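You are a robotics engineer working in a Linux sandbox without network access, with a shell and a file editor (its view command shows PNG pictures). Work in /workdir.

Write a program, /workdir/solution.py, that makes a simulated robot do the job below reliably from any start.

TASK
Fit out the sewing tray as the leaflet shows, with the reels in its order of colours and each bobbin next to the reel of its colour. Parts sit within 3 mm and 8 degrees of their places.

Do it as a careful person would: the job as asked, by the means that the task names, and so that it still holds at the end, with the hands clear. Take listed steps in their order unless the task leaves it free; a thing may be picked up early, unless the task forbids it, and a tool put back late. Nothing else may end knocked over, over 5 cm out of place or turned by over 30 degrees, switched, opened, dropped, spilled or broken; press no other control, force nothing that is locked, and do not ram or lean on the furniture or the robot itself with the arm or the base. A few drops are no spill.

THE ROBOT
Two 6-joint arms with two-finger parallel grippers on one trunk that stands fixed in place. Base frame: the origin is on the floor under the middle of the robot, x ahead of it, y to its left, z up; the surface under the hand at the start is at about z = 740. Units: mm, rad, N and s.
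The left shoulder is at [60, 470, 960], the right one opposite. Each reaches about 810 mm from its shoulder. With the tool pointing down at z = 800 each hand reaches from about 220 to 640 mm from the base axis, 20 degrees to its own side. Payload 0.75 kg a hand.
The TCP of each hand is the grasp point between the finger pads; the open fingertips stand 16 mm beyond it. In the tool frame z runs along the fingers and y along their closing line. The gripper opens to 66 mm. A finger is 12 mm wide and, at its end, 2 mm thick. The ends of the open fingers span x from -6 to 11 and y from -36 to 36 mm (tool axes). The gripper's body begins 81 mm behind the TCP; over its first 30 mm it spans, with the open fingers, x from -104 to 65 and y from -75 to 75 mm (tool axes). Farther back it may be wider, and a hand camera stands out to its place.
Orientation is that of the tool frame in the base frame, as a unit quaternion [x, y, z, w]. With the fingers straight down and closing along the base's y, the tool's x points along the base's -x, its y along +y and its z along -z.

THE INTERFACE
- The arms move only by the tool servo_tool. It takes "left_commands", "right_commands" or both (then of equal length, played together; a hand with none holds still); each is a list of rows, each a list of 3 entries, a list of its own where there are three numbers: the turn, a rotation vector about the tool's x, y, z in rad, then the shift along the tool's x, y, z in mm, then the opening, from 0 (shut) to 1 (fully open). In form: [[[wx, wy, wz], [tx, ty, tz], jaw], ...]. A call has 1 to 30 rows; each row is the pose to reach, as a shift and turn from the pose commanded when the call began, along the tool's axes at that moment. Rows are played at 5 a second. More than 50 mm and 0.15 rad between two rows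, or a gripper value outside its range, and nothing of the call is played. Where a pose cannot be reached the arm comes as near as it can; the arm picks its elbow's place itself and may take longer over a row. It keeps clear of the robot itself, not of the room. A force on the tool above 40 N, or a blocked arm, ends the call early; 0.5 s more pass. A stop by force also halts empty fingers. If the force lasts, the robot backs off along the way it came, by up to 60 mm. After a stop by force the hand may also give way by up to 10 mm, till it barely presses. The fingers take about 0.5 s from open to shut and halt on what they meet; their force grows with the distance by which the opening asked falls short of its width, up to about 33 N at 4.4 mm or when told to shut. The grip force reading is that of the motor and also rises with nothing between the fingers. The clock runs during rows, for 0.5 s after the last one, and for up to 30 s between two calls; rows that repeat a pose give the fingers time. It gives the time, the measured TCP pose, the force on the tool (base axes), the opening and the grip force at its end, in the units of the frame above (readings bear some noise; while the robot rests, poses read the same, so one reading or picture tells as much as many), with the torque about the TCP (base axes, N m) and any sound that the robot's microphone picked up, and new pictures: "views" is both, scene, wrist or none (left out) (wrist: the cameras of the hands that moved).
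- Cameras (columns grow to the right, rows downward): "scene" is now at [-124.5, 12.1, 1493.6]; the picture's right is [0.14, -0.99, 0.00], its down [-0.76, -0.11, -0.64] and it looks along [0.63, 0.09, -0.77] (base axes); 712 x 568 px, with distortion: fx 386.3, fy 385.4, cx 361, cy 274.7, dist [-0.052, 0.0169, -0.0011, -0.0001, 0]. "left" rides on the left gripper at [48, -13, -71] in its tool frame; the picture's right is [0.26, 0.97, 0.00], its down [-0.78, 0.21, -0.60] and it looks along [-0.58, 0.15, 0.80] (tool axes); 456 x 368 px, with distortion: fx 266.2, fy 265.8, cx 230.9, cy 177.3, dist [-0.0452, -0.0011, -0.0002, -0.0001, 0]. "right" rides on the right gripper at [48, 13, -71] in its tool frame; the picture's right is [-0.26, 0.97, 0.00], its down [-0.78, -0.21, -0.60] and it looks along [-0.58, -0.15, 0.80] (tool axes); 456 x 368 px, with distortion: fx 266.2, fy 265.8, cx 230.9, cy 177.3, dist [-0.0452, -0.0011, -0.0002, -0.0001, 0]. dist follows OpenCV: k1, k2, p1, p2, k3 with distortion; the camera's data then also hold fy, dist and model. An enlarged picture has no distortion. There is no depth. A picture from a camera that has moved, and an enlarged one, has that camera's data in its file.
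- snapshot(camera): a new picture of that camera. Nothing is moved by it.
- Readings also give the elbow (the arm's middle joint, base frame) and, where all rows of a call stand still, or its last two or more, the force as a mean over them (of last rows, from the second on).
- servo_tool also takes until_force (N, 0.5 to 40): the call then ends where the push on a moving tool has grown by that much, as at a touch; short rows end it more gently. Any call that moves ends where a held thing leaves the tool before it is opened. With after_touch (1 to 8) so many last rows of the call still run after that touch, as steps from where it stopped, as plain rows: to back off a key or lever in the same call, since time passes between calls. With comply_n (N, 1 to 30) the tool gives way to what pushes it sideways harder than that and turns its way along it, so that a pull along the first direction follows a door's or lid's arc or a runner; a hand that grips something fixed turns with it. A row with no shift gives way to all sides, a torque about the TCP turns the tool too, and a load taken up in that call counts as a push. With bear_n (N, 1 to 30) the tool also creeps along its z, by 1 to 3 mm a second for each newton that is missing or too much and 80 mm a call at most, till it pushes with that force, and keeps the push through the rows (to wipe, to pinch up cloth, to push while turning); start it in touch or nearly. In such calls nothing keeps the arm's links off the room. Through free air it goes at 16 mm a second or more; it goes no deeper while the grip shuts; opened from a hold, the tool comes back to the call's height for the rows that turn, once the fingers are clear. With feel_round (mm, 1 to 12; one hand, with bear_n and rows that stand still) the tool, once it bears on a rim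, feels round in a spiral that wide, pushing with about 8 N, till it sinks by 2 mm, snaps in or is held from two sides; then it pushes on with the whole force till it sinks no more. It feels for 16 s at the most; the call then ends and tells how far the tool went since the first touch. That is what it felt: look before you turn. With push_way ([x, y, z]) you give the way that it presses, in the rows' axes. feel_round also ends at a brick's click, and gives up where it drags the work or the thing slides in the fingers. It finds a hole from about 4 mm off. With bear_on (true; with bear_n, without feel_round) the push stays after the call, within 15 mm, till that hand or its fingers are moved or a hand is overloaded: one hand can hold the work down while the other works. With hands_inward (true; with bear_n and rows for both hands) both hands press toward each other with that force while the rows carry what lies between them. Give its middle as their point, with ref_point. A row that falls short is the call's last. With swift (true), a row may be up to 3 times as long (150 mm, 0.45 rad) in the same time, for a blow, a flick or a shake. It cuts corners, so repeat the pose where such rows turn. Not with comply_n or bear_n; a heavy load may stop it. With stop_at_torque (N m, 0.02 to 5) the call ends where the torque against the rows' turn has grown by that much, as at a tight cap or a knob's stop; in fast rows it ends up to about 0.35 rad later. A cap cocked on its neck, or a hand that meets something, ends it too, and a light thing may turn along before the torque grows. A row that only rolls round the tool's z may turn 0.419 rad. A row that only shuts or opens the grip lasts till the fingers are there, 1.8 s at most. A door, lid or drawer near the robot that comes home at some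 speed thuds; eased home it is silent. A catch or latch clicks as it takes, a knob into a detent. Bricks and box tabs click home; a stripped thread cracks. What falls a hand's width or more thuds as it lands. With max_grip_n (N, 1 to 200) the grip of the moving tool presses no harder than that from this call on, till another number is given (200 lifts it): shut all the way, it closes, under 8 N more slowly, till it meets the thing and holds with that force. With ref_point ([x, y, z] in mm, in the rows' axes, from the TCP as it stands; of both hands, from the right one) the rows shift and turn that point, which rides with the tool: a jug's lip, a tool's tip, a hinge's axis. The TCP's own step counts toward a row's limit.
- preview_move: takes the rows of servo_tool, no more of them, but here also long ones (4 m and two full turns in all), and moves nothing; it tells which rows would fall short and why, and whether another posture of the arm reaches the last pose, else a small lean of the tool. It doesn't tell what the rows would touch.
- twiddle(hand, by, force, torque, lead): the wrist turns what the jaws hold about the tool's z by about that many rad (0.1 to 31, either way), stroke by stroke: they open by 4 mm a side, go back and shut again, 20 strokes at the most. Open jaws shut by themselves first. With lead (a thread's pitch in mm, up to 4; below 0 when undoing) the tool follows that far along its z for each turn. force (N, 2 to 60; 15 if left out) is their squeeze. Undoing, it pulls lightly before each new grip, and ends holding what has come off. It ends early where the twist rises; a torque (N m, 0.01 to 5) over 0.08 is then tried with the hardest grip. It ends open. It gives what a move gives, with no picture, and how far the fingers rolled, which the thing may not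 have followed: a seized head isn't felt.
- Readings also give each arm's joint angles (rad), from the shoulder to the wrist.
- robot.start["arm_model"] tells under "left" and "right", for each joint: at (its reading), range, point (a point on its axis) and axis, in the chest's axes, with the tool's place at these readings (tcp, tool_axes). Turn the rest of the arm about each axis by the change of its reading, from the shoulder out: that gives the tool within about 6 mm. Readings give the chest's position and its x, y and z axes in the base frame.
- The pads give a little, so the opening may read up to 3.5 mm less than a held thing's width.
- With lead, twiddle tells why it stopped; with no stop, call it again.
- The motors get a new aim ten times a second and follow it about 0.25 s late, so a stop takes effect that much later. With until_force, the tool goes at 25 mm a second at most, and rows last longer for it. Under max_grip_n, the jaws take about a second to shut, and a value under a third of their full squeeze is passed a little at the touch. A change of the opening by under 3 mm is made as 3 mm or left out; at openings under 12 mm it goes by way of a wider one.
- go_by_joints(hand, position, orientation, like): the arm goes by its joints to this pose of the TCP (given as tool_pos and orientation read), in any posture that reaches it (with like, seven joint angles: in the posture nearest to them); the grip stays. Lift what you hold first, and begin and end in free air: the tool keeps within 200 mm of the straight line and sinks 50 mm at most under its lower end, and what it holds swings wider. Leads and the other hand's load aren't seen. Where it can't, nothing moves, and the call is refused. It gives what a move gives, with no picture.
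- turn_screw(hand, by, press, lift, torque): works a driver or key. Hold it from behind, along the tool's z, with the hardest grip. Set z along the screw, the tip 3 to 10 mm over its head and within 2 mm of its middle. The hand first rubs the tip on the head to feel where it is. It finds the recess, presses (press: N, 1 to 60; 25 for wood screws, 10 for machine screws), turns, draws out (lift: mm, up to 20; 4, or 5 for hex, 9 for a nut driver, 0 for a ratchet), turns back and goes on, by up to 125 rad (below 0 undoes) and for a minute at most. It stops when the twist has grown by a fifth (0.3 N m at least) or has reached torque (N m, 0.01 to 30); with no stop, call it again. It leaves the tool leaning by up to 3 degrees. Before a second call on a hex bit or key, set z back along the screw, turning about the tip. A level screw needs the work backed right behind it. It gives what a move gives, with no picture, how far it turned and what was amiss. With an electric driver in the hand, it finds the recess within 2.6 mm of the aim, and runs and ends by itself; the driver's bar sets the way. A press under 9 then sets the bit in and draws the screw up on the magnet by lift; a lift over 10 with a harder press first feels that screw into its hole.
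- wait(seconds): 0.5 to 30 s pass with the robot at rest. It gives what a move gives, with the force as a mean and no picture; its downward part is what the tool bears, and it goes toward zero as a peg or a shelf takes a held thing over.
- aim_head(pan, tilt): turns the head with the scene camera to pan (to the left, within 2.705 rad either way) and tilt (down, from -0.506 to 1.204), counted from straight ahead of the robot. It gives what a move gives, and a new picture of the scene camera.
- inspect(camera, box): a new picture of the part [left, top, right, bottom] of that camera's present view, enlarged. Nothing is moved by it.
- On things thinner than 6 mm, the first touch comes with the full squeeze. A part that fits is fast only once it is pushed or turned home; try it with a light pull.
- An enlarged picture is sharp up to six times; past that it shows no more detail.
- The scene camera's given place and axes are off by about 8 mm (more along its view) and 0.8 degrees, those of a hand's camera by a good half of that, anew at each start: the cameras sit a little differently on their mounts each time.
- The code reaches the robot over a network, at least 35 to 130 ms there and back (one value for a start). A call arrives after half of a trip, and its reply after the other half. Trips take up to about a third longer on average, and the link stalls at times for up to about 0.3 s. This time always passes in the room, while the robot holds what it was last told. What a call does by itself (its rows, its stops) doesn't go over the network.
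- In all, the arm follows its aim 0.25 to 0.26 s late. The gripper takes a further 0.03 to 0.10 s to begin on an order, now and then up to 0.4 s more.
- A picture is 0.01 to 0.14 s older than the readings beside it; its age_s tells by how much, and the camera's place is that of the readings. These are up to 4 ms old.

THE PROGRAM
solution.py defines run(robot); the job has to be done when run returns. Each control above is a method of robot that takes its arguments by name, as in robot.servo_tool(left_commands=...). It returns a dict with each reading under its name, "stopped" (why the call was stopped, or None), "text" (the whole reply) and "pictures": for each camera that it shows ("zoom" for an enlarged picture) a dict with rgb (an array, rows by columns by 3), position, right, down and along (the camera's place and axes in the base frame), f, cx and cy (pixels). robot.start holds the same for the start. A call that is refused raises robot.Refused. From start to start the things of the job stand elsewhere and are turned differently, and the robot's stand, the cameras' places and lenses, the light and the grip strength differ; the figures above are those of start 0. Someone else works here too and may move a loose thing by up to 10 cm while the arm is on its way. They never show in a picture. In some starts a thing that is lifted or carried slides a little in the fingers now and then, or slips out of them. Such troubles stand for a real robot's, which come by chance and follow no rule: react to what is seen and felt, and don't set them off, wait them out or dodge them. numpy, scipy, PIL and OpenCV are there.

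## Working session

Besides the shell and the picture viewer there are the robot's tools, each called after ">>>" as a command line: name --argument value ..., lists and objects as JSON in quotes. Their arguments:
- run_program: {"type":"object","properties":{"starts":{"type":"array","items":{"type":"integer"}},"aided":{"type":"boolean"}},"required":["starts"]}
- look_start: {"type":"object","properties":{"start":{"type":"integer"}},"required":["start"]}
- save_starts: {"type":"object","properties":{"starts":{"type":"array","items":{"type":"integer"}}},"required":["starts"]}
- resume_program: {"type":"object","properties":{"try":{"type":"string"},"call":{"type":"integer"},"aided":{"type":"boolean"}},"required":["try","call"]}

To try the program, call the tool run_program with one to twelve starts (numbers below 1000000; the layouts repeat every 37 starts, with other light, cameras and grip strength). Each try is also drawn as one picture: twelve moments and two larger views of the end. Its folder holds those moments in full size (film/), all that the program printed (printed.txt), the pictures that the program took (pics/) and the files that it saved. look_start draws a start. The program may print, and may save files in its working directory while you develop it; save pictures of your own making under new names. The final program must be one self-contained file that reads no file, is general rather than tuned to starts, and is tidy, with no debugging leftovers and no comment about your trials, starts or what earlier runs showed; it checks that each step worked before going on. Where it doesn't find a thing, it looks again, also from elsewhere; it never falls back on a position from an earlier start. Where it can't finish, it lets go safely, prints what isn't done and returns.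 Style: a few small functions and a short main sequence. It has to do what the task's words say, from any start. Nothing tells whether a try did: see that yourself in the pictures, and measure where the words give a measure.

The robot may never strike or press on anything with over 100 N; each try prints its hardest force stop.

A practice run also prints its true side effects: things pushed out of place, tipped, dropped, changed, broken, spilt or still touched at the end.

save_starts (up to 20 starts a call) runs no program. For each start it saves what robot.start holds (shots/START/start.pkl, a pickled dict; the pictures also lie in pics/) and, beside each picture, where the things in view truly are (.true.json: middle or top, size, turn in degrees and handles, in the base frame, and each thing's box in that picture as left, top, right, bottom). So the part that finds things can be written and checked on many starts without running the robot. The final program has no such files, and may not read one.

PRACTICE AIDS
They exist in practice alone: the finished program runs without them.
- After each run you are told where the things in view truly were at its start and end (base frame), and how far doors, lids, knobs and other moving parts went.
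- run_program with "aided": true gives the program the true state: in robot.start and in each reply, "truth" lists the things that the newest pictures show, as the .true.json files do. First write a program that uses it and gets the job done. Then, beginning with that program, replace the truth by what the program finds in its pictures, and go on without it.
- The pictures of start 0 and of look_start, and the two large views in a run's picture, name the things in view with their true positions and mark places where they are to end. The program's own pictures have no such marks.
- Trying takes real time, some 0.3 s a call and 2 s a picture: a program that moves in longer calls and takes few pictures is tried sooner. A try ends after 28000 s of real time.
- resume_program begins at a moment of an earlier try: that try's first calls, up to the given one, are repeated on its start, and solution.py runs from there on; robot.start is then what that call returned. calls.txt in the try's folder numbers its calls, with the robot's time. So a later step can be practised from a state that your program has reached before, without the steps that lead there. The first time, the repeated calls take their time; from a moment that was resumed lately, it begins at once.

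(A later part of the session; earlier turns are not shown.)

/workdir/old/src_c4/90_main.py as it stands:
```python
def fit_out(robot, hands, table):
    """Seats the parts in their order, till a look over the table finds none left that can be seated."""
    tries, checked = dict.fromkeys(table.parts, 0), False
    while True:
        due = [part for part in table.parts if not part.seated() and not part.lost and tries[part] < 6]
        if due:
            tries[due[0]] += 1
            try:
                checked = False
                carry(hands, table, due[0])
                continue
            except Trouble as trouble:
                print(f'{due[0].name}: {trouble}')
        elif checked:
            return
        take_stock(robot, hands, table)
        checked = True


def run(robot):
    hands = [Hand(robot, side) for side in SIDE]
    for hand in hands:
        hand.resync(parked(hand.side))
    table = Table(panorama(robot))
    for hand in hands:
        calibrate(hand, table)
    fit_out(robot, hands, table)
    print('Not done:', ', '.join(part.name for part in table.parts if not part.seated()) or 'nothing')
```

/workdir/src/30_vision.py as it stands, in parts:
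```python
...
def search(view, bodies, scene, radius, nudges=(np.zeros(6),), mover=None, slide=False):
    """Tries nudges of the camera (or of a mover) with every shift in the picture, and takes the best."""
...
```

```bash
cd /workdir && python3 - <<'E'
import glob,re
for f in sorted(glob.glob('runs/01[47]_start*/trace.txt')):
    L=open(f).read().split('\n'); seen=0
    for i,l in enumerate(L):
        m=re.search(r'PLAN (\w+) divider (\w)\w+ tilt (\S+) cost \S+ grip \[\s*(\S+)',l)
        if not m or 'VIA' in l or seen>=3: continue
        seen+=1; ev=[]
        for k in L[i+1:i+60]:
            if 'PLAN' in k or 'RELEASED' in k: break
            a=re.search(r'LAND .* h (\S+) err (\S+) (\S+) \S+ \| (\S+) (\S+) (\S+)',k); b=re.search(r'reach (\d) miss (\S+) (\S+) (\S+) (\S+) \| (\S+) (\S+) (\S+)',k)
            if a: ev.append(('L',a.groups()))
            if b: ev.append(('R',b.groups()))
        j=[n for n,e in enumerate(ev) if e[0]=='L']
        if len(j)<4: continue
        r=ev[j[2]-1][1]
        print(f[5:17].replace('_start',' ').split('/')[0],m[1][0],m[2],m[3],'%.0f'%float(m[4]),'| reach',r[0],r[1],'(%s %s %s)'%r[2:5],'|',' > '.join('h%.0f %s %s y%s'%(float(ev[n][1][0]),*ev[n][1][1:3],ev[n][1][5]) for n in j[2:4]))
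E
```

```text
014 1 l r -20 0 | reach 1 0.5 (-0.0 0.3 -0.4) | h18 -0.3 -0.3 y1 > h1 -0.6 0.3 y1
014 1 s r -10 19 | reach 1 0.8 (-0.1 -0.7 0.1) | h18 0.2 0.2 y1 > h0 0.2 -0.3 y6
014 1 s r -10 19 | reach 1 0.8 (-0.6 -0.2 -0.3) | h22 0.1 -0.2 y-4 > h22 0.0 -0.4 y-2
014 3 l r 35 70 | reach 3 1.4 (-1.2 -0.6 -0.6) | h17 0.4 -0.4 y-1 > h5 -0.7 0.6 y5
014 3 s r -20 19 | reach 3 0.4 (0.1 0.1 -0.4) | h23 -1.3 -0.6 y0 > h17 0.0 0.4 y1
014 3 s r -10 19 | reach 3 1.6 (-0.6 -1.3 -1.4) | h19 -0.1 0.5 y-4 > h1 -0.6 -0.2 y-2
017 0 l l -10 -0 | reach 3 1.8 (1.1 0.5 -1.3) | h21 0.7 1.1 y2 > h18 -0.1 0.3 y0
017 0 s l -10 -19 | reach 3 1.4 (-0.5 0.8 -1.9) | h20 0.1 0.2 y-0 > h7 -0.7 -1.1 y-7
017 0 s l -10 19 | reach 2 0.8 (-0.5 -0.0 -1.0) | h22 -0.5 -0.3 y1 > h18 -2.4 0.6 y11
017 11 l r -20 -25 | reach 2 0.6 (0.2 -0.5 -0.0) | h19 -0.0 0.1 y1 > h1 0.6 -0.1 y1
017 11 s r -25 -32 | reach 3 0.5 (0.1 -0.4 -0.0) | h14 0.4 -0.1 y3 > h1 0.2 -0.4 y0
017 2 l r -20 -0 | reach 3 1.1 (-0.2 -0.3 1.7) | h16 0.5 -0.5 y1 > h-0 0.4 -0.3 y2
017 2 s r -10 -19 | reach 3 0.7 (-0.1 -0.5 0.1) | h17 -0.2 -0.3 y5 > h0 0.3 0.1 y4
017 2 s r -10 -19 | reach 2 0.6 (-0.3 0.3 0.2) | h19 -0.3 0.1 y2 > h0 -0.5 -0.1 y5
017 4 l r -30 50 | reach 3 3.7 (-2.6 -1.1 -2.8) | h18 0.0 -0.8 y-9 > h2 -0.9 0.3 y0
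017 4 s l -35 -19 | reach 1 0.6 (-0.5 -0.1 -0.3) | h17 -0.8 0.3 y-3 > h0 -0.4 -0.4 y-3
017 4 s r -20 19 | reach 3 1.1 (-1.0 -0.1 -0.4) | h19 0.4 0.2 y2 > h1 0.4 0.1 y3
017 5 l l -25 -25 | reach 2 0.8 (0.4 -0.2 0.2) | h22 0.4 0.7 y0 > h18 -0.4 1.2 y4
017 5 s r -20 19 | reach 1 0.5 (0.0 0.0 1.0) | h19 0.3 -0.5 y0 > h2 0.2 0.1 y-1
017 5 s r -10 19 | reach 3 0.6 (-0.0 -0.4 0.5) | h17 0.2 0.3 y0 > h0 -0.3 0.1 y0
017 6 l r -25 50 | reach 3 1.4 (-0.6 0.2 -1.6) | h22 -0.8 0.5 y-3 > h25 -0.9 2.5 y-7
017 6 s r -25 19 | reach 3 1.1 (-0.7 0.3 1.0) | h18 0.9 0.5 y3 > h1 -0.4 -0.3 y1
017 6 s r -10 -19 | reach 3 0.9 (-0.5 0.7 0.0) | h22 0.3 0.4 y0 > h18 1.0 0.6 y4
017 7 l l -20 -25 | reach 2 0.7 (0.3 -0.3 -0.6) | h17 -0.8 -0.4 y-2 > h1 -0.8 -0.1 y-2
017 7 s l -35 -19 | reach 3 1.2 (-0.1 0.0 2.2) | h17 -0.4 0.3 y-5 > h6 1.0 -1.2 y-0
017 7 s r -20 19 | reach 3 2.6 (-1.4 -1.6 -1.4) | h20 0.1 -0.3 y0 > h1 -0.3 -0.3 y-1
017 8 l r -10 0 | reach 3 1.7 (-0.1 0.3 3.2) | h23 -0.7 1.1 y0 > h24 -1.0 1.7 y-4
017 8 s r -10 -19 | reach 1 0.7 (0.0 -0.1 1.1) | h17 -0.3 -0.4 y2 > h1 0.0 -0.4 y0
017 8 s r -10 -19 | reach 2 0.6 (-0.4 0.3 -0.3) | h18 -0.0 0.2 y-1 > h0 0.4 0.3 y-0
```

```bash
cd /workdir && wc -l src/*
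```

```text
   72 src/10_geometry.py
  162 src/20_solids.py
  148 src/25_parts.py
  288 src/30_vision.py
   63 src/40_kinematics.py
  165 src/50_finding.py
  155 src/55_table.py
   77 src/60_arm.py
  180 src/65_hand.py
  164 src/70_planning.py
  220 src/80_handling.py
   37 src/90_main.py
 1731 total
```

```bash
cd /workdir && cat src/80_handling.py src/90_main.py
```

```text
# ---------------------------------------------------------------- handling

def travel(hand, table, q):
    if hand.adrift:
        hand.resync(hand.q)
    hand.follow(way_to(hand, table, q))
    hand.eagerness = 0.9


def reach(hand, table, tool, tolerance, tries=3):
    """Comes down on a pose of the tool, and again while it is missed by too much."""
    descent = descent_to(hand, table, tool)
    for _ in range(tries):
        height = max(hand.tool()[2, 3], hand.tool(descent[0])[2, 3]) - tool[2, 3]
        hand.swoop(hand.postures(raised(tool, height)), descent)
        if hand.miss(tool) < tolerance:
            break


def parked(side):
    return joints_for(side, pose((300, 560 * SIDE[side], 1050), (0, np.pi, 0)))


def park(hand, table):
    if norm(hand.q - parked(hand.side)) > 0.2:
        travel(hand, table, parked(hand.side))


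def calibrate(hand, table):
    """Looks at the tray with the wrist turned three ways, to learn the arm's errors."""
    toward = (table.tray.centre() - shoulder(hand.side))[:2]
    spot = shoulder(hand.side)[:2] + unit(toward) * min(540, norm(toward) - 110)
    for roll, tilt, height in ((0, 0.0, 150), (1.1, 0.2, 140), (-2.6, 0.6, 135)):
        tool = (upright(*spot, TABLE + height, np.arctan2(toward[1], toward[0])) @ pose(turn=(0, np.pi - tilt, 0))
                @ pose(turn=(0, 0, roll * SIDE[hand.side])))
        travel(hand, table, hand.joints(tool))
        hand.look(table)
    park(hand, table)


def sight(hand, table, part, support=0.0):
    """Makes sure that the hand's camera shows a part in its place, with at least this share of its edges."""
    seen = hand.look(table).get(part, 0)
    if seen < support or seen < 0.4 and presence(hand.view, part, table.bodies + hand.fingers) < -0.05:
        raise Trouble('it is not where it should be')


def pick(hand, table, part, grip):
    hand.opening, lift = best_opening(table, part, part.pose @ grip), lift_for(part, part.pose)
    travel(hand, table, vantage(hand, table, part.pose @ grip, lift))
    sight(hand, table, part, 0.3)
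    above = part.corners()[:, 2].max() + 14 - apply(part.pose @ grip, PAD)[2]
    reach(hand, table, raised(part.pose @ grip, above), 3)
    sight(hand, table, part, 0.2)
    for _ in range(3):
        reach(hand, table, part.pose @ grip, 1.5, 2)
        sight(hand, table, part)
        if hand.miss(part.pose @ grip) < 1.8:
            break
    hand.set_jaws(0, part.squeeze)
    if not max(part.width - 5, 2) < hand.width < part.width + 2.5:
        raise Trouble('the fingers did not close on it')
    hand.look(table)
    hand.take(part, grip)
    hand.follow(hand.plumb(hand.tool(), 0, lift))
    hand.look_at_held(table)


class Landing:
    """Where the held part is to come down: on its seat, or on a spot of the table."""

    def __init__(self, hand, table, spot=None):
        self.hand, self.table, self.part, self.spot = hand, table, hand.held, spot
        at = self.part.goal() if spot is None else spot
        costs, tools = ratings(hand, self.part, at, hand.grip()[None], 2, table.others(self.part), slack=1.2)
        self.cost, self.twin = costs[0], inverse(at) @ tools[0] @ inverse(hand.grip())
        self.entry = self.part.entry if spot is None else 0

    def pose(self):
        return (self.part.goal() if self.spot is None else self.spot) @ self.twin

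    def tool(self, height=0.0):
        return raised(self.pose(), height) @ self.hand.grip()

    def heights(self):
        """How far the two ends of the part's foot are over their places."""
        foot = np.array([(x, 0, 0) for x in (self.part.low[0], self.part.high[0])])
        return (apply(self.part.pose, foot) - apply(self.pose(), foot))[:, 2]

    def height(self):
        return self.heights().max()

    def look(self):
        seen = self.hand.look(self.table)
        self.hand.look_at_held(self.table)
        return seen

    def engage(self):
        """Brings a close-fitting part into the mouth of its seat, rubbing it about on the rim where it may catch."""
        hand, depth = self.hand, self.entry - 6
        reach(hand, self.table, self.tool(self.entry + 3), 0.8)
        shift, height = np.zeros(3), self.entry - 1
        for sweep in ((1.8, 0.8), (2.6, 1.3)) if self.part.width < 10 else ((0, 0), (0.9, 0.9), (1.7, 1.7)):
            share = np.linspace(0, 1, 23 if any(sweep) else 2)[:, None]
            rub = np.c_[sweep * np.sin(share * (4, 6) * np.pi), height + share ** 1.5 * (depth - height)]
            hand.follow(hand.postures([pose(shift) @ self.pose() @ pose(step) @ hand.grip() for step in rub]))
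            self.look()
            if self.height() < self.entry - 3.5:
                hand.slacken()
                return True
            shift, height = shift + (self.pose() - self.part.pose)[:3, 3] * (1, 1, 0), depth
        return False

    def hover(self):
        """Brings a part with room around it just over its place."""
        for _ in range(3):
            reach(self.hand, self.table, self.tool(3), 1.0 if self.entry else 3)
            self.look()
            if self.hand.miss(self.tool(self.height())) < (1.3 if self.entry else 4):
                break

    def lower(self, line):
        """Lowers the part along a pose of the tool; tells whether it has come down."""
        enough = 3.5 if self.part.long else 5.5
        for press in (1.5, 3, 4):
            over, before = self.tool()[2, 3] - line[2, 3], self.height()
            self.hand.follow(self.hand.plumb(line, over + before, over - press)[1:])
            self.look()
            if not 1.5 < self.height() < 7 or before - 0.7 < self.height() < enough:
                break
            line = self.tool()
        return self.height() < enough

    def attempt(self):
        """One try at setting the part down from just above; where it fails, the part is drawn out again."""
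        hand = self.hand
        if self.entry and self.part.play < 2:
            down = self.engage() and self.lower(hand.tool())
            hand.slacken()
        else:
            self.hover()
            down = self.lower(hand.tool(hand.asked))
        if not down:
            hand.follow(hand.plumb(hand.tool(), 0, max(self.entry + 8 - self.heights().min(), 5)))
            self.look()
        return down


def place(landing):
    hand, table, part = landing.hand, landing.table, landing.part
    if np.isinf(landing.cost):
        raise Trouble('it cannot be set down as it is held')
    travel(hand, table, hand.postures(landing.tool(lift_for(part, landing.pose()))))
    seen = landing.look()
    if landing.entry and max(seen.get(body, 0) for body in table.group(table.tray)) < 0.35:
        raise Trouble('the tray is not where it should be')
    reach(hand, table, landing.tool(landing.entry + 14), 2.5)
    landing.look()
    if not any(landing.attempt() for _ in range(2 if part.long else 4)):
        raise Trouble('it does not go in')
    release(landing)


def release(landing):
    hand, table, part, at = landing.hand, landing.table, landing.part, landing.pose()
    opening, grip = best_opening(table, part, hand.tool()), hand.grip()
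    if not landing.entry or part.play > 1:
        at = pose((part.pose - at)[:3, 3] * (1, 1, 0)) @ at
    hand.let_go().pose = at
    part.ride(part.base if landing.entry else None)
    hand.set_jaws(opening)
    hand.look(table)
    lift = lift_for(part, at)
    tool = pose((apply(part.pose @ grip, PAD) - apply(hand.tool(), PAD)) * (1, 1, 0)) @ hand.tool()
    hand.follow([*hand.plumb(tool, 2, lift), vantage(hand, table, tool, lift)])
    sight(hand, table, part)


def carry(hands, table, part):
    """Takes a part one leg further on its way to its seat."""
    chosen, grip, spot = plan(hands, table, part)
    for hand in hands:
        hand.doubt(0.6)
        if hand is not chosen:
            park(hand, table)
    part.tried.append(grip)
    pick(chosen, table, part, grip)
    place(Landing(chosen, table, spot))
    if spot is not None:
        part.tried.pop()


def withdraw(hand, table):
    """Takes the hand, with what it holds, out of wherever it is and parks it."""
    if not hand.held and hand.opening == 0:
        hand.set_jaws(min(max(hand.width + 8, 14), OPEN))
    lowest = hand.held.corners()[:, 2].min() if hand.held else apply(hand.tool(), PAD)[2]
    if lowest < TABLE + HOVER - 10:
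        hand.follow(hand.plumb(hand.tool(), 0, TABLE + HOVER - lowest))
    park(hand, table)


def take_stock(robot, hands, table):
    """Clears the view and looks over the whole table."""
    for hand in hands:
        for _ in range(3):
            try:
                withdraw(hand, table)
                break
            except Trouble as trouble:
                print(f'{hand.side} hand: {trouble}')
        hand.doubt(2)
    survey(robot, table)


def unload(hand, table):
    """Sets down on the table what a hand still holds."""
    hand.look_at_held(table)
    landings = [Landing(hand, table, spot) for spot in free_spots(table, hand.held, NEAR_SPOTS + FAR_SPOTS)]
    place(min(landings, key=lambda landing: landing.cost))
# ---------------------------------------------------------------- the job

def fit_out(robot, hands, table):
    """Seats the parts step by step, till a look over the table finds none left that can be seated."""
    checked = False
    while True:
        holder = next((hand for hand in hands if hand.held), None)
        part = holder.held if holder else next_part(hands, table)
        if part and part.failures < 9:
            try:
                checked = False
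                if holder:
                    unload(holder, table)
                else:
                    carry(hands, table, part)
                continue
            except Trouble as trouble:
                part.failures += 1
                print(f'{part.name}: {trouble}')
        elif checked:
            return
        take_stock(robot, hands, table)
        checked = True


def run(robot):
    hands = [Hand(robot, side) for side in SIDE]
    for hand in hands:
        hand.resync(parked(hand.side))
    table = survey(robot)
    if not table:
        print('Not done: the tray, the rack and the leaflet were not all found')
        return
    for hand in hands:
        calibrate(hand, table)
    fit_out(robot, hands, table)
    print('Not done:', ', '.join(part.name for part in table.parts if not part.seated()) or 'nothing')
```

```bash
cd /workdir && cat src/60_arm.py src/65_hand.py src/70_planning.py
```

```text
# ---------------------------------------------------------------- moving an arm

OPEN = 66.0
SAG = np.array([0, -24, -11, 1, -4, -1]) * 1e-3
FRICTION = np.array([2, 18, 10, 1, 1, 1]) * 1e-3
RUN_UP = np.array([8, 30, 50, 6, -80, 6]) * 1e-3


class Arm:
    """Moves an arm through postures, leading each joint by as much as its sag and friction hold it back."""

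    def __init__(self, robot, side):
        self.robot, self.side, self.opening, self.sag, self.eagerness = robot, side, OPEN, SAG.copy(), 0.9
        self.q = read_joints(robot.start, side)
        self.note(robot.start)
        self.slacken()
        self.aim, self.adrift = self.q, True

    def note(self, reply):
        self.reply, self.q, self.width = reply, read_joints(reply, self.side), reply[self.side + '_width']

    def slacken(self):
        """Lets the next move begin where the arm is, with no joint pushing either way."""
        self.asked, self.lead = self.q, np.zeros(6)

    def rows_to(self, aims):
        """The aims with so many between them that no row is too long."""
        rows = [self.aim]
        for aim in aims:
            rates = [jacobian(self.side, q) @ (aim - rows[-1]) for q in (rows[-1], aim)]
            count = max(max(norm(rate[:3]) / 36, norm(rate[3:]) / 0.1) for rate in rates)
            rows += list(np.linspace(rows[-1], aim, int(max(count, np.abs(aim - rows[-1]).max() / 0.1)) + 2)[1:])
        return rows[1:]

    def play(self, aims, **options):
        rows = self.rows_to(aims)
        for some in np.array_split(rows, len(rows) // 28 + 1):
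            steps = [twist(inverse(forward(self.side, self.aim)) @ forward(self.side, row)) for row in some]
            commands = [[step[3:].tolist(), step[:3].tolist(), self.opening / OPEN] for step in steps]
            self.note(self.robot.servo_tool(**{self.side + '_commands': commands}, views='none', **options))
            self.aim = some[-1]
            short = next((why for key, why in self.reply.items() if 'out of reach' in key), None)
            astray = np.abs(self.aim - self.sag - self.q).max() > 0.12 and 'it did not follow its command'
            if self.reply['stopped'] or short or astray:
                self.slacken()
                self.aim, self.adrift = self.q + self.sag, True
                raise Trouble(f'the arm stopped: {self.reply["stopped"] or short or astray}')

    def follow(self, postures, **options):
        aims = []
        for q in postures:
            self.asked, self.lead = q, (self.lead + 2.5 * (q - self.asked)).clip(-FRICTION, FRICTION)
            aims.append(q + self.sag + self.lead)
        self.play(aims + aims[-1:] * 2, **options)

    def swoop(self, start, descent):
        """Runs up to a descent with each joint turning always the same way, so that the miss tells the sag."""
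        top = (descent[0] - RUN_UP).clip(JOINT_LOW - 0.08, JOINT_HIGH + 0.03)
        self.follow([start, top, *np.linspace(top, descent[0], 6), *descent[1:]])
        self.sag += self.eagerness * (self.asked - self.q).clip(-0.015, 0.015)
        self.eagerness = max(0.6 * self.eagerness, 0.4)

    def set_jaws(self, opening, squeeze=200):
        self.opening = opening
        self.follow([self.asked] * (1 if squeeze > 30 else 5), max_grip_n=squeeze)

    def resync(self, q):
        """Goes through free air to a posture, in a way that tells again what pose the robot is commanded to."""
        tool = forward(self.side, q + SAG)
        try:
            self.note(self.robot.go_by_joints(hand=self.side, position=tool[:3, 3].tolist(),
                                              orientation=Rotation.from_matrix(tool[:3, :3]).as_quat().tolist()))
        except self.robot.Refused:
            return
        self.slacken()
        self.sag, self.adrift = SAG.copy(), bool(self.reply['stopped'])
        self.aim = (self.q if self.adrift else q) + SAG
# ---------------------------------------------------------------- where a hand truly is

PAD = np.array([2.8, 0, 11.0])
FINGER = ((16.7, (-2.1, 7.8), (0, 1.7)), (-30, (-18.5, 17.3), (4.4, 21.8)),
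          (-45, (-21, 21), (4, 34)), (-81, (-25, 25), (4, 40)))
SLIDES = np.array([pose((x, 0, z), (0, turn, 0)) for x in np.linspace(-12, 12, 17) for z in np.linspace(-9, 15, 17)
                   for turn in np.linspace(-0.3, 0.3, 17)])
PIVOT = upright(500, 0)
PLAY = np.r_[1.2, 1.2, 1.2, 0.005, 0.005, 0.005] ** 2


def finger_solids(sign):
    return [Hull([(x, sign * y, z) for z, xs, ys in ends for x in xs for y in ys], 'finger')
            for ends in zip(FINGER, FINGER[1:])]


def adjoint(T):
    """Takes a twist in the frame of T to the frame that T is given in."""
    R = T[:3, :3]
    return np.block([[R, np.cross(T[:3, 3], R.T).T], [np.zeros((3, 3)), R]])


class Hand(Arm):
    """An arm that learns from its camera how far its readings are off.

    The errors are the place of the arm's base, an offset for each joint, and a rest that changes with the posture.
    """

    def __init__(self, robot, side):
        self.errors = np.zeros(18)
        self.spread = np.diag(np.r_[np.r_[8, 8, 2, 0.004, 0.004, 0.012, 0.02, 0.012, 0.012, 0.045, 0.035, 0.045] ** 2, PLAY])
        self.view, self.held = View(robot.start['pictures'][side]), None
        self.mount = inverse(read_pose(robot.start, side)) @ self.view.pose
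        self.fingers = [Body('finger', finger_solids(sign), np.eye(4)) for sign in (-1, 1)]
        super().__init__(robot, side)
        self.find_mount()

    def note(self, reply):
        before = self.q
        super().note(reply)
        kept = np.exp(-norm(self.q - before) / 0.6 - 0.003)
        fading = np.r_[np.ones(12), np.full(6, kept)]
        self.errors *= fading
        self.spread = self.spread * np.outer(fading, fading) + np.diag(np.r_[np.zeros(12), (1 - kept ** 2) * PLAY])
        self.view.pose = self.tool() @ self.mount
        self.picture = reply.get('pictures', {}).get(self.side)
        self.show_fingers()

    def play(self, aims, **options):
        try:
            super().play(aims, **options)
        finally:
            if self.held and self.width < 0.45 * self.held.width:
                self.let_go().lose()
                raise Trouble('it slipped out of the fingers')

    def doubt(self, shift):
        """Allows for the tray, against which the errors are reckoned, having moved by about so much."""
        self.spread[[0, 1, 5], [0, 1, 5]] += (shift * np.array([1, 1, 0.004])) ** 2

    def show_fingers(self):
        for finger, sign in zip(self.fingers, (-1, 1)):
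            finger.carrier, finger.local = self.view, inverse(self.mount) @ pose((0, sign * self.width / 2, 0))

    def base(self):
        return stepped(PIVOT, self.errors[:6]) @ inverse(PIVOT)

    def tool(self, q=None):
        """The tool's true pose at these readings, or now."""
        return stepped(self.base() @ forward(self.side, (self.q if q is None else q) + self.errors[6:12]), self.errors[12:])

    def joints(self, tools):
        """The readings at which the tool truly has these poses."""
        rest = inverse(stepped(np.eye(4), self.errors[12:]))
        return joints_for(self.side, inverse(self.base()) @ tools @ rest) - self.errors[6:12]

    def find_mount(self):
        """Finds how the camera sits on the gripper from where it sees the fingers."""
        view, tool, given = self.view, self.tool(), self.view.pose
        view.gain = np.median(view.rgb[:view.size[1] // 2], (0, 1)) / COLOURS['table']
        for finger in self.fingers:
            finger.ride(None)
        search(view, self.fingers, self.fingers, 28, [np.r_[0, 0, z, 0, 0, 0] for z in range(-9, 10, 3)], slide=True)
        fit(view, self.fingers, self.fingers, [stiffness(3, 0.006), FAST, FAST], (8, 4, 3),
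            means=[given] + [finger.pose for finger in self.fingers])
        self.mount = inverse(tool) @ view.pose
        self.show_fingers()

    def sensitivity(self):
        """The camera's twist for each of the errors."""
        rows = np.c_[adjoint(inverse(self.tool()) @ PIVOT), jacobian(self.side, self.q + self.errors[6:12]), np.eye(6)]
        return adjoint(inverse(self.mount)) @ rows

    def expose(self, table):
        """Brings the newest picture into the view; gives the scene that it should show."""
        if self.picture is None:
            self.picture = self.robot.snapshot(camera=self.side)['pictures'][self.side]
        self.view.show(self.picture)
        scene = table.bodies + self.fingers
        match_gain(self.view, scene)
        return scene

    def look(self, table):
        """Corrects the hand's pose and the things in sight by a picture; gives the share of each that is seen."""
        view, scene, rows = self.view, self.expose(table), self.sensitivity()
        things = [body for body in table.bodies if body not in (table.tape, table.leaflet) and not body.rides_on(view)
                  and norm(body.centre() - self.tool()[:3, 3]) < 260 + body.reach / 2]
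        things = [things[i] for i in np.unique(visible_edges(view, things, scene, 12).owner)] if things else []
        if not things:
            return {}
        expected, before = rows @ self.spread @ rows.T, [view.pose] + [body.pose for body in things]
        sigma = np.sqrt(expected.diagonal())
        radius = 3 * view.f * np.hypot(sigma[:2].max() / 150, sigma[3:5].max())
        if radius > 5:
            depths, rolls = ((-1.5, 0, 1.5) if sigma[2] > 3 else (0,)), (np.arange(-2, 2.1, 0.8) if sigma[5] > 0.015 else (0,))
            search(view, things, scene, min(radius + 4, 56), [sigma * (0, 0, z, 0, 0, a) for z in depths for a in rolls])
        priors = [np.linalg.inv(expected)] + [table.freedom(body) for body in things]
        result = fit(view, things, scene, priors, (12, 8, 5, 3, 2.5) if radius > 16 else (7, 4, 2.5), before)
        trusted = result.support @ result.count > 8 and (result.support > 0.4) @ result.count > 0.25 * result.count.sum()
        for body, at, support in zip(things, before[1:], result.support):
            if support < 0.35 or not trusted or table.pinned(body):
                body.pose = at
        if trusted:
            gain = self.spread @ rows.T @ priors[0]
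            self.errors += gain @ twist(inverse(before[0]) @ view.pose)
            self.spread += gain @ (np.linalg.inv(result.camera) - expected) @ gain.T
        view.pose = self.tool() @ self.mount
        return {body: support * trusted for body, support, count in zip(things, result.support, result.count) if count > 3}

    def take(self, part, grip):
        """Counts a part as held. The pads have set it square and in the middle between them."""
        pad = self.tool() @ pose(PAD)
        planned = inverse(grip @ pose(PAD))
        off = twist(inverse(pad) @ part.pose @ inverse(planned)) * (1, 0, 1, 0, 1, 0)
        part.pose = stepped(pad, off) @ planned
        part.ride(self.view)
        self.held, self.taken = part, part.local

    def let_go(self):
        part, self.held = self.held, None
        part.ride(None)
        return part

    def look_at_held(self, table):
        """Corrects how the held part sits in the fingers; gives the share of it that is seen."""
        view, scene, part, pad = self.view, self.expose(table), self.held, self.tool() @ pose(PAD)
        to_pad = adjoint(inverse(pad) @ part.pose)

        def settle(mean, give):
            prior = to_pad.T @ stiffness((0.6 * give, 0.5, 0.5 * give), (0.008, 0.012 * give, 0.008)) @ to_pad
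            return fit(view, [part], scene, [FAST, prior], (4, 2.5), [view.pose, mean], 4).support[0]

        support, firm = settle(view.pose @ self.taken, 1), part.local
        if support < 0.75:
            part.pose = best_pose(view, part, scene, pad @ SLIDES @ inverse(pad) @ part.pose)
            slid = settle(part.pose, 3)
            slide = to_pad @ twist(inverse(firm) @ part.local)
            if slid > support + min(0.08 + 0.025 * norm(slide[:3]) + 0.5 * norm(slide[3:]), 0.3):
                support, firm, self.taken = slid, part.local, part.local
        part.local = firm
        return support

    def grip(self):
        """The tool's pose in the frame of the held part."""
        return inverse(self.held.pose) @ self.tool()

    def postures(self, tools):
        postures = self.joints(np.array(tools))
        if joint_room(postures).min() < -0.06:
            raise Trouble('a pose is out of reach')
        return postures

    def plumb(self, tool, start, end):
        """The postures along the vertical through a pose, from one height over it to another."""
        return self.postures([raised(tool, h) for h in np.linspace(start, end, int(np.ceil(abs(end - start) / 8)) + 1)])

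    def miss(self, target):
        """How far the fingertips, or the held part, are from where they would be at this pose."""
        points = apply(inverse(self.tool()), self.held.corners()) if self.held else PAD + np.diag((0, self.width / 2, 0))
        return norm((apply(self.tool(), points) - apply(target, points)) * (1, 1, 0.5), axis=1).max()
# ---------------------------------------------------------------- choosing hand, grip and way

HOVER = 82.0
TILTS = np.radians([-40, -35, -30, -25, -20, -10, 0, 10, 20, 25, 30, 35, 40, 45, 50, 55, 60])
NEAR_SPOTS = [(330, y) for y in (-170, 0, 170)]
FAR_SPOTS = [(330, -330), (330, 330)] + [(x, y) for x in (460, 590) for y in (-390, -260, -130, 0, 130, 260, 390)]
TUCKED = np.array([0, 0, 1.7, 0, 1.2, 0])


def gripper_points(opening):
    """Points on the gripper's outside, and the room that each needs."""
    levels = [np.ravel([z, *xs, *ys]) for z, xs, ys in FINGER[::-1]]
    points = []
    for z in (16.7, 13, 9, 5, 0, -6, -13, -21, -30, -42, -55, -68):
        _, x0, x1, y0, y1 = (np.interp(z, [level[0] for level in levels], column) for column in np.transpose(levels))
        outline = [(x, y1) for x in np.linspace(x0, x1, 4)] + [(x0, y0), (x1, y0)]
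        points += [(x, sign * (opening / 2 + y), z) for x, y in outline for sign in (-1, 1)]
    blocks = (((-32, 32), (-75, 75), (-81, -81)), ((-104, -40), (-22, 22), (-125, -90)), ((40, 65), (-28, 28), (-81, -81)),
              ((57, 57), (-28, 28), (-66, -66)), ((-30, 30), (-30, 30), (-170, -170)))
    body = [point for block in blocks
            for point in itertools.product(*(np.linspace(a, b, int((b - a) / 20 + 1.9)) for a, b in block))]
    return np.array(points + body), np.r_[np.zeros(len(points)), np.full(len(body), 6.0)]


def gaps_at(tools, points, needs, bodies):
    """The least clearance of the points at each pose of the tool."""
    gaps = [(clearance(points @ some[:, :3, :3].transpose(0, 2, 1) + some[:, None, :3, 3], bodies) - needs).min(1)
            for some in np.array_split(tools, len(tools) // 1000 + 1)]
    return np.concatenate(gaps)


def grips_of(part):
    """The tool's poses in the part's frame at which it may be held, and how little each is liked."""
    closings = {ROUND: [0], 1: [0, np.pi] if part.width < 30 else np.arange(4) * np.pi / 2}.get(part.sides, [0, np.pi])
    grips, costs = [], []
    for offset, closing, tilt in itertools.product(part.offsets, closings, TILTS):
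        level = part.level + 5.7 * np.cos(tilt) + 5 * abs(np.sin(tilt))
        grips.append(pose((offset, 0, level), (0, 0, closing)) @ pose(turn=(0, np.pi - tilt, 0)) @ pose(-PAD))
        costs.append(1.5 * (tilt + 0.05) ** 2 + (offset / 50) ** 2)
    for grip in part.tried:
        costs += 1.5 * np.exp(-norm(((grips - grip)[:, :3] * (3, 3, 3, 0.05)).reshape(-1, 12), axis=1) ** 2)
    alone = Body(part.name, part.solids, upright(0, 0, 2 * TABLE))
    clear = gaps_at(alone.pose @ grips, *gripper_points(OPEN), [alone]) > 1
    return np.array(grips)[clear], np.array(costs)[clear]


def opening_for(part, gap):
    return min(max(part.width + 2 * gap, 14), OPEN)


def best_opening(table, part, tool):
    """The opening that leaves the fingers most room on both sides."""
    def room(opening):
        outside = gaps_at(tool[None], *gripper_points(opening), table.others(part))[0]
        return round(min(outside, (opening - part.width) / 2), 1)
    return max((opening_for(part, gap) for gap in (7, 6, 5, 4, 3, 2)), key=room)


def lift_for(part, at):
    """How far a part at this pose is lifted to be carried."""
    return max(TABLE + HOVER - apply(at, list(itertools.product(*zip(part.low, part.high))))[:, 2].min(), 40)


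def ratings(hand, part, at, grips, gap, bodies, slack=0.0):
    """For each grip the cost of holding the part at this pose, and the tool's pose that it is for."""
    tools = part.twins(at)[:, None] @ grips
    room = np.minimum(joint_room(hand.joints(tools)), joint_room(hand.joints(raised(tools, lift_for(part, at)))))
    room += 0.03 * slack
    fine, costs = room > 0, np.full(room.shape, np.inf)
    gaps = gaps_at(tools[fine], *gripper_points(opening_for(part, gap)), bodies) + slack
    costs[fine] = np.where(gaps > 0.5, 0.03 / (room[fine] + 0.015) + 3 / gaps.clip(0.1), np.inf)
    best = costs.argmin(0), np.arange(len(grips))
    return costs[best], tools[best]


def free_spots(table, part, anchors):
    """Poses on the bare table, near some anchors, at which a part may be set down for a new grip."""
    spots = np.array(list(itertools.product(range(290, 680, 30), range(-450, 451, 30), [TABLE + 10])), float)
    outline = part.low + (part.high - part.low) * np.array(list(itertools.product(np.linspace(0, 1, 9), (0, 1), [0])))
    headings = yaws(1) if part.sides == ROUND else yaws(12 // part.sides, 2 * np.pi / part.sides)
    bodies, found = table.others(part), []
    openness = 0.2 * clearance(spots + 50 * UP, bodies, 60)
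    for heading in headings:
        room = clearance(spots[:, None] + apply(heading, outline) + 10 * UP, bodies).min(1)
        merits = [room + openness - 0.05 * norm(spots[:, :2] - anchor, axis=1) for anchor in anchors]
        found += [upright(*spots[i, :2]) @ heading for i in np.unique(np.argmax(merits, 1)) if room[i] > 14]
    return found


def plan(hands, table, part):
    """The next leg on a part's way: a hand, the tool's pose in the part's frame, and a spot if not the seat."""
    (grips, dislike), bodies = grips_of(part), table.others(part)

    def rated(at, gap):
        costs, tools = zip(*(ratings(hand, part, at, grips, gap, bodies) for hand in hands))
        return np.array(costs) + dislike / 2, np.array(tools)

    (start, tools), end = rated(part.pose, 4.5), rated(part.goal(), 2)[0]
    spots, stops, togo, bother = [], [], np.array([end]), 4.5 if part.long else 1.5
    for enough, anchors in ((3.5 + bother, NEAR_SPOTS), (9 + bother, FAR_SPOTS)):
        if (start + togo).min() > enough and np.isfinite(start.min() + end.min()):
            spots += free_spots(table, part, anchors)
            stops += [rated(spot, 4.5)[0] for spot in spots[len(stops):]]
            for _ in range(3):
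                togo = np.array([end] + [stop + bother + (stop + togo.min(0)).min() for stop in stops])
    costs = start + togo
    if np.isinf(costs.min()):
        raise Trouble('no grip reaches it')
    s, h, g = np.unravel_index(costs.argmin(), costs.shape)
    return hands[h], inverse(part.pose) @ tools[h, g], spots[s - 1] if s else None


def next_part(hands, table):
    """Of the parts that are due in the earliest step the first, or one whose seat the others would shut in."""
    def urgency(part):
        bodies = table.others(part) + [Body(other.name, other.solids, other.goal()) for other in due if other is not part]
        cost = min(ratings(hand, part, part.goal(), grips_of(part)[0], 2, bodies)[0].min() for hand in hands)
        return part.failures < 2, max(cost, 2.5)

    due = next(filter(None, ([part for part in step if part.due()] for step in table.steps)), [])
    return max(due, key=urgency, default=None)


def gaps_along(hand, table, postures):
    """The clearance of the hand, with what it holds, in each of these postures."""
    points, needs = gripper_points(max(hand.opening, hand.width))
    if hand.held:
        load = apply(inverse(hand.grip()), hand.held.outline())
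        points, needs = np.r_[points, load], np.r_[needs, np.zeros(len(load))]
    bodies = [body for body in table.bodies if not body.rides_on(hand.view)] + [TRUNK]
    return gaps_at(np.array([hand.tool(q) for q in postures]), points, needs, bodies)


def way_to(hand, table, q):
    """Postures from the present one to another, drawn in toward the shoulder as far as the things need."""
    share = np.linspace(0, 1, int(np.abs(q - hand.q).max() / 0.07) + 3)[:, None]
    line, found = hand.q + share * (q - hand.q), []
    for tuck in (0, 0.1, 0.2, 0.35, 0.5, 0.75, 1):
        way = line + tuck * np.sin(np.pi * share).clip(0) ** 0.7 * (TUCKED - line) * (0, 1, 1, 1, 1, 0)
        gaps = gaps_along(hand, table, way)
        found.append((gaps.min(), way[1:]))
        if gaps.min() > min(gaps[0], gaps[-1]) - 1:
            break
    return max(found, key=lambda f: f[0])[1]


def descent_to(hand, table, tool):
    """The shortest straight descent to a pose that a slanting run-up can lead to without touching anything."""
    for height in range(0, 60, 6):
        descent = hand.plumb(tool, height, 0)
        gaps = gaps_along(hand, table, descent[0] - np.outer((0, 0.12, 0.25, 0.4, 0.6, 0.8, 1), RUN_UP))
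        if gaps.min() > min(gaps[0], 3.5) - 0.2 and gaps[-3:].min() > 5:
            break
    return descent


def vantage(hand, table, tool, lift):
    """A posture over a pose of the tool from which the camera sees what the fingers hold there."""
    back = -1.3 * lift * tool[:3, 2] * (1, 1, 0) * (tool[2, 0] < 0)
    for share in (1, 0.6, 0.3):
        q = hand.joints(pose(share * back) @ raised(tool, lift))
        if joint_room(q) > 0 and gaps_along(hand, table, [q])[0] > 12:
            return q
    return hand.postures(raised(tool, lift))
```

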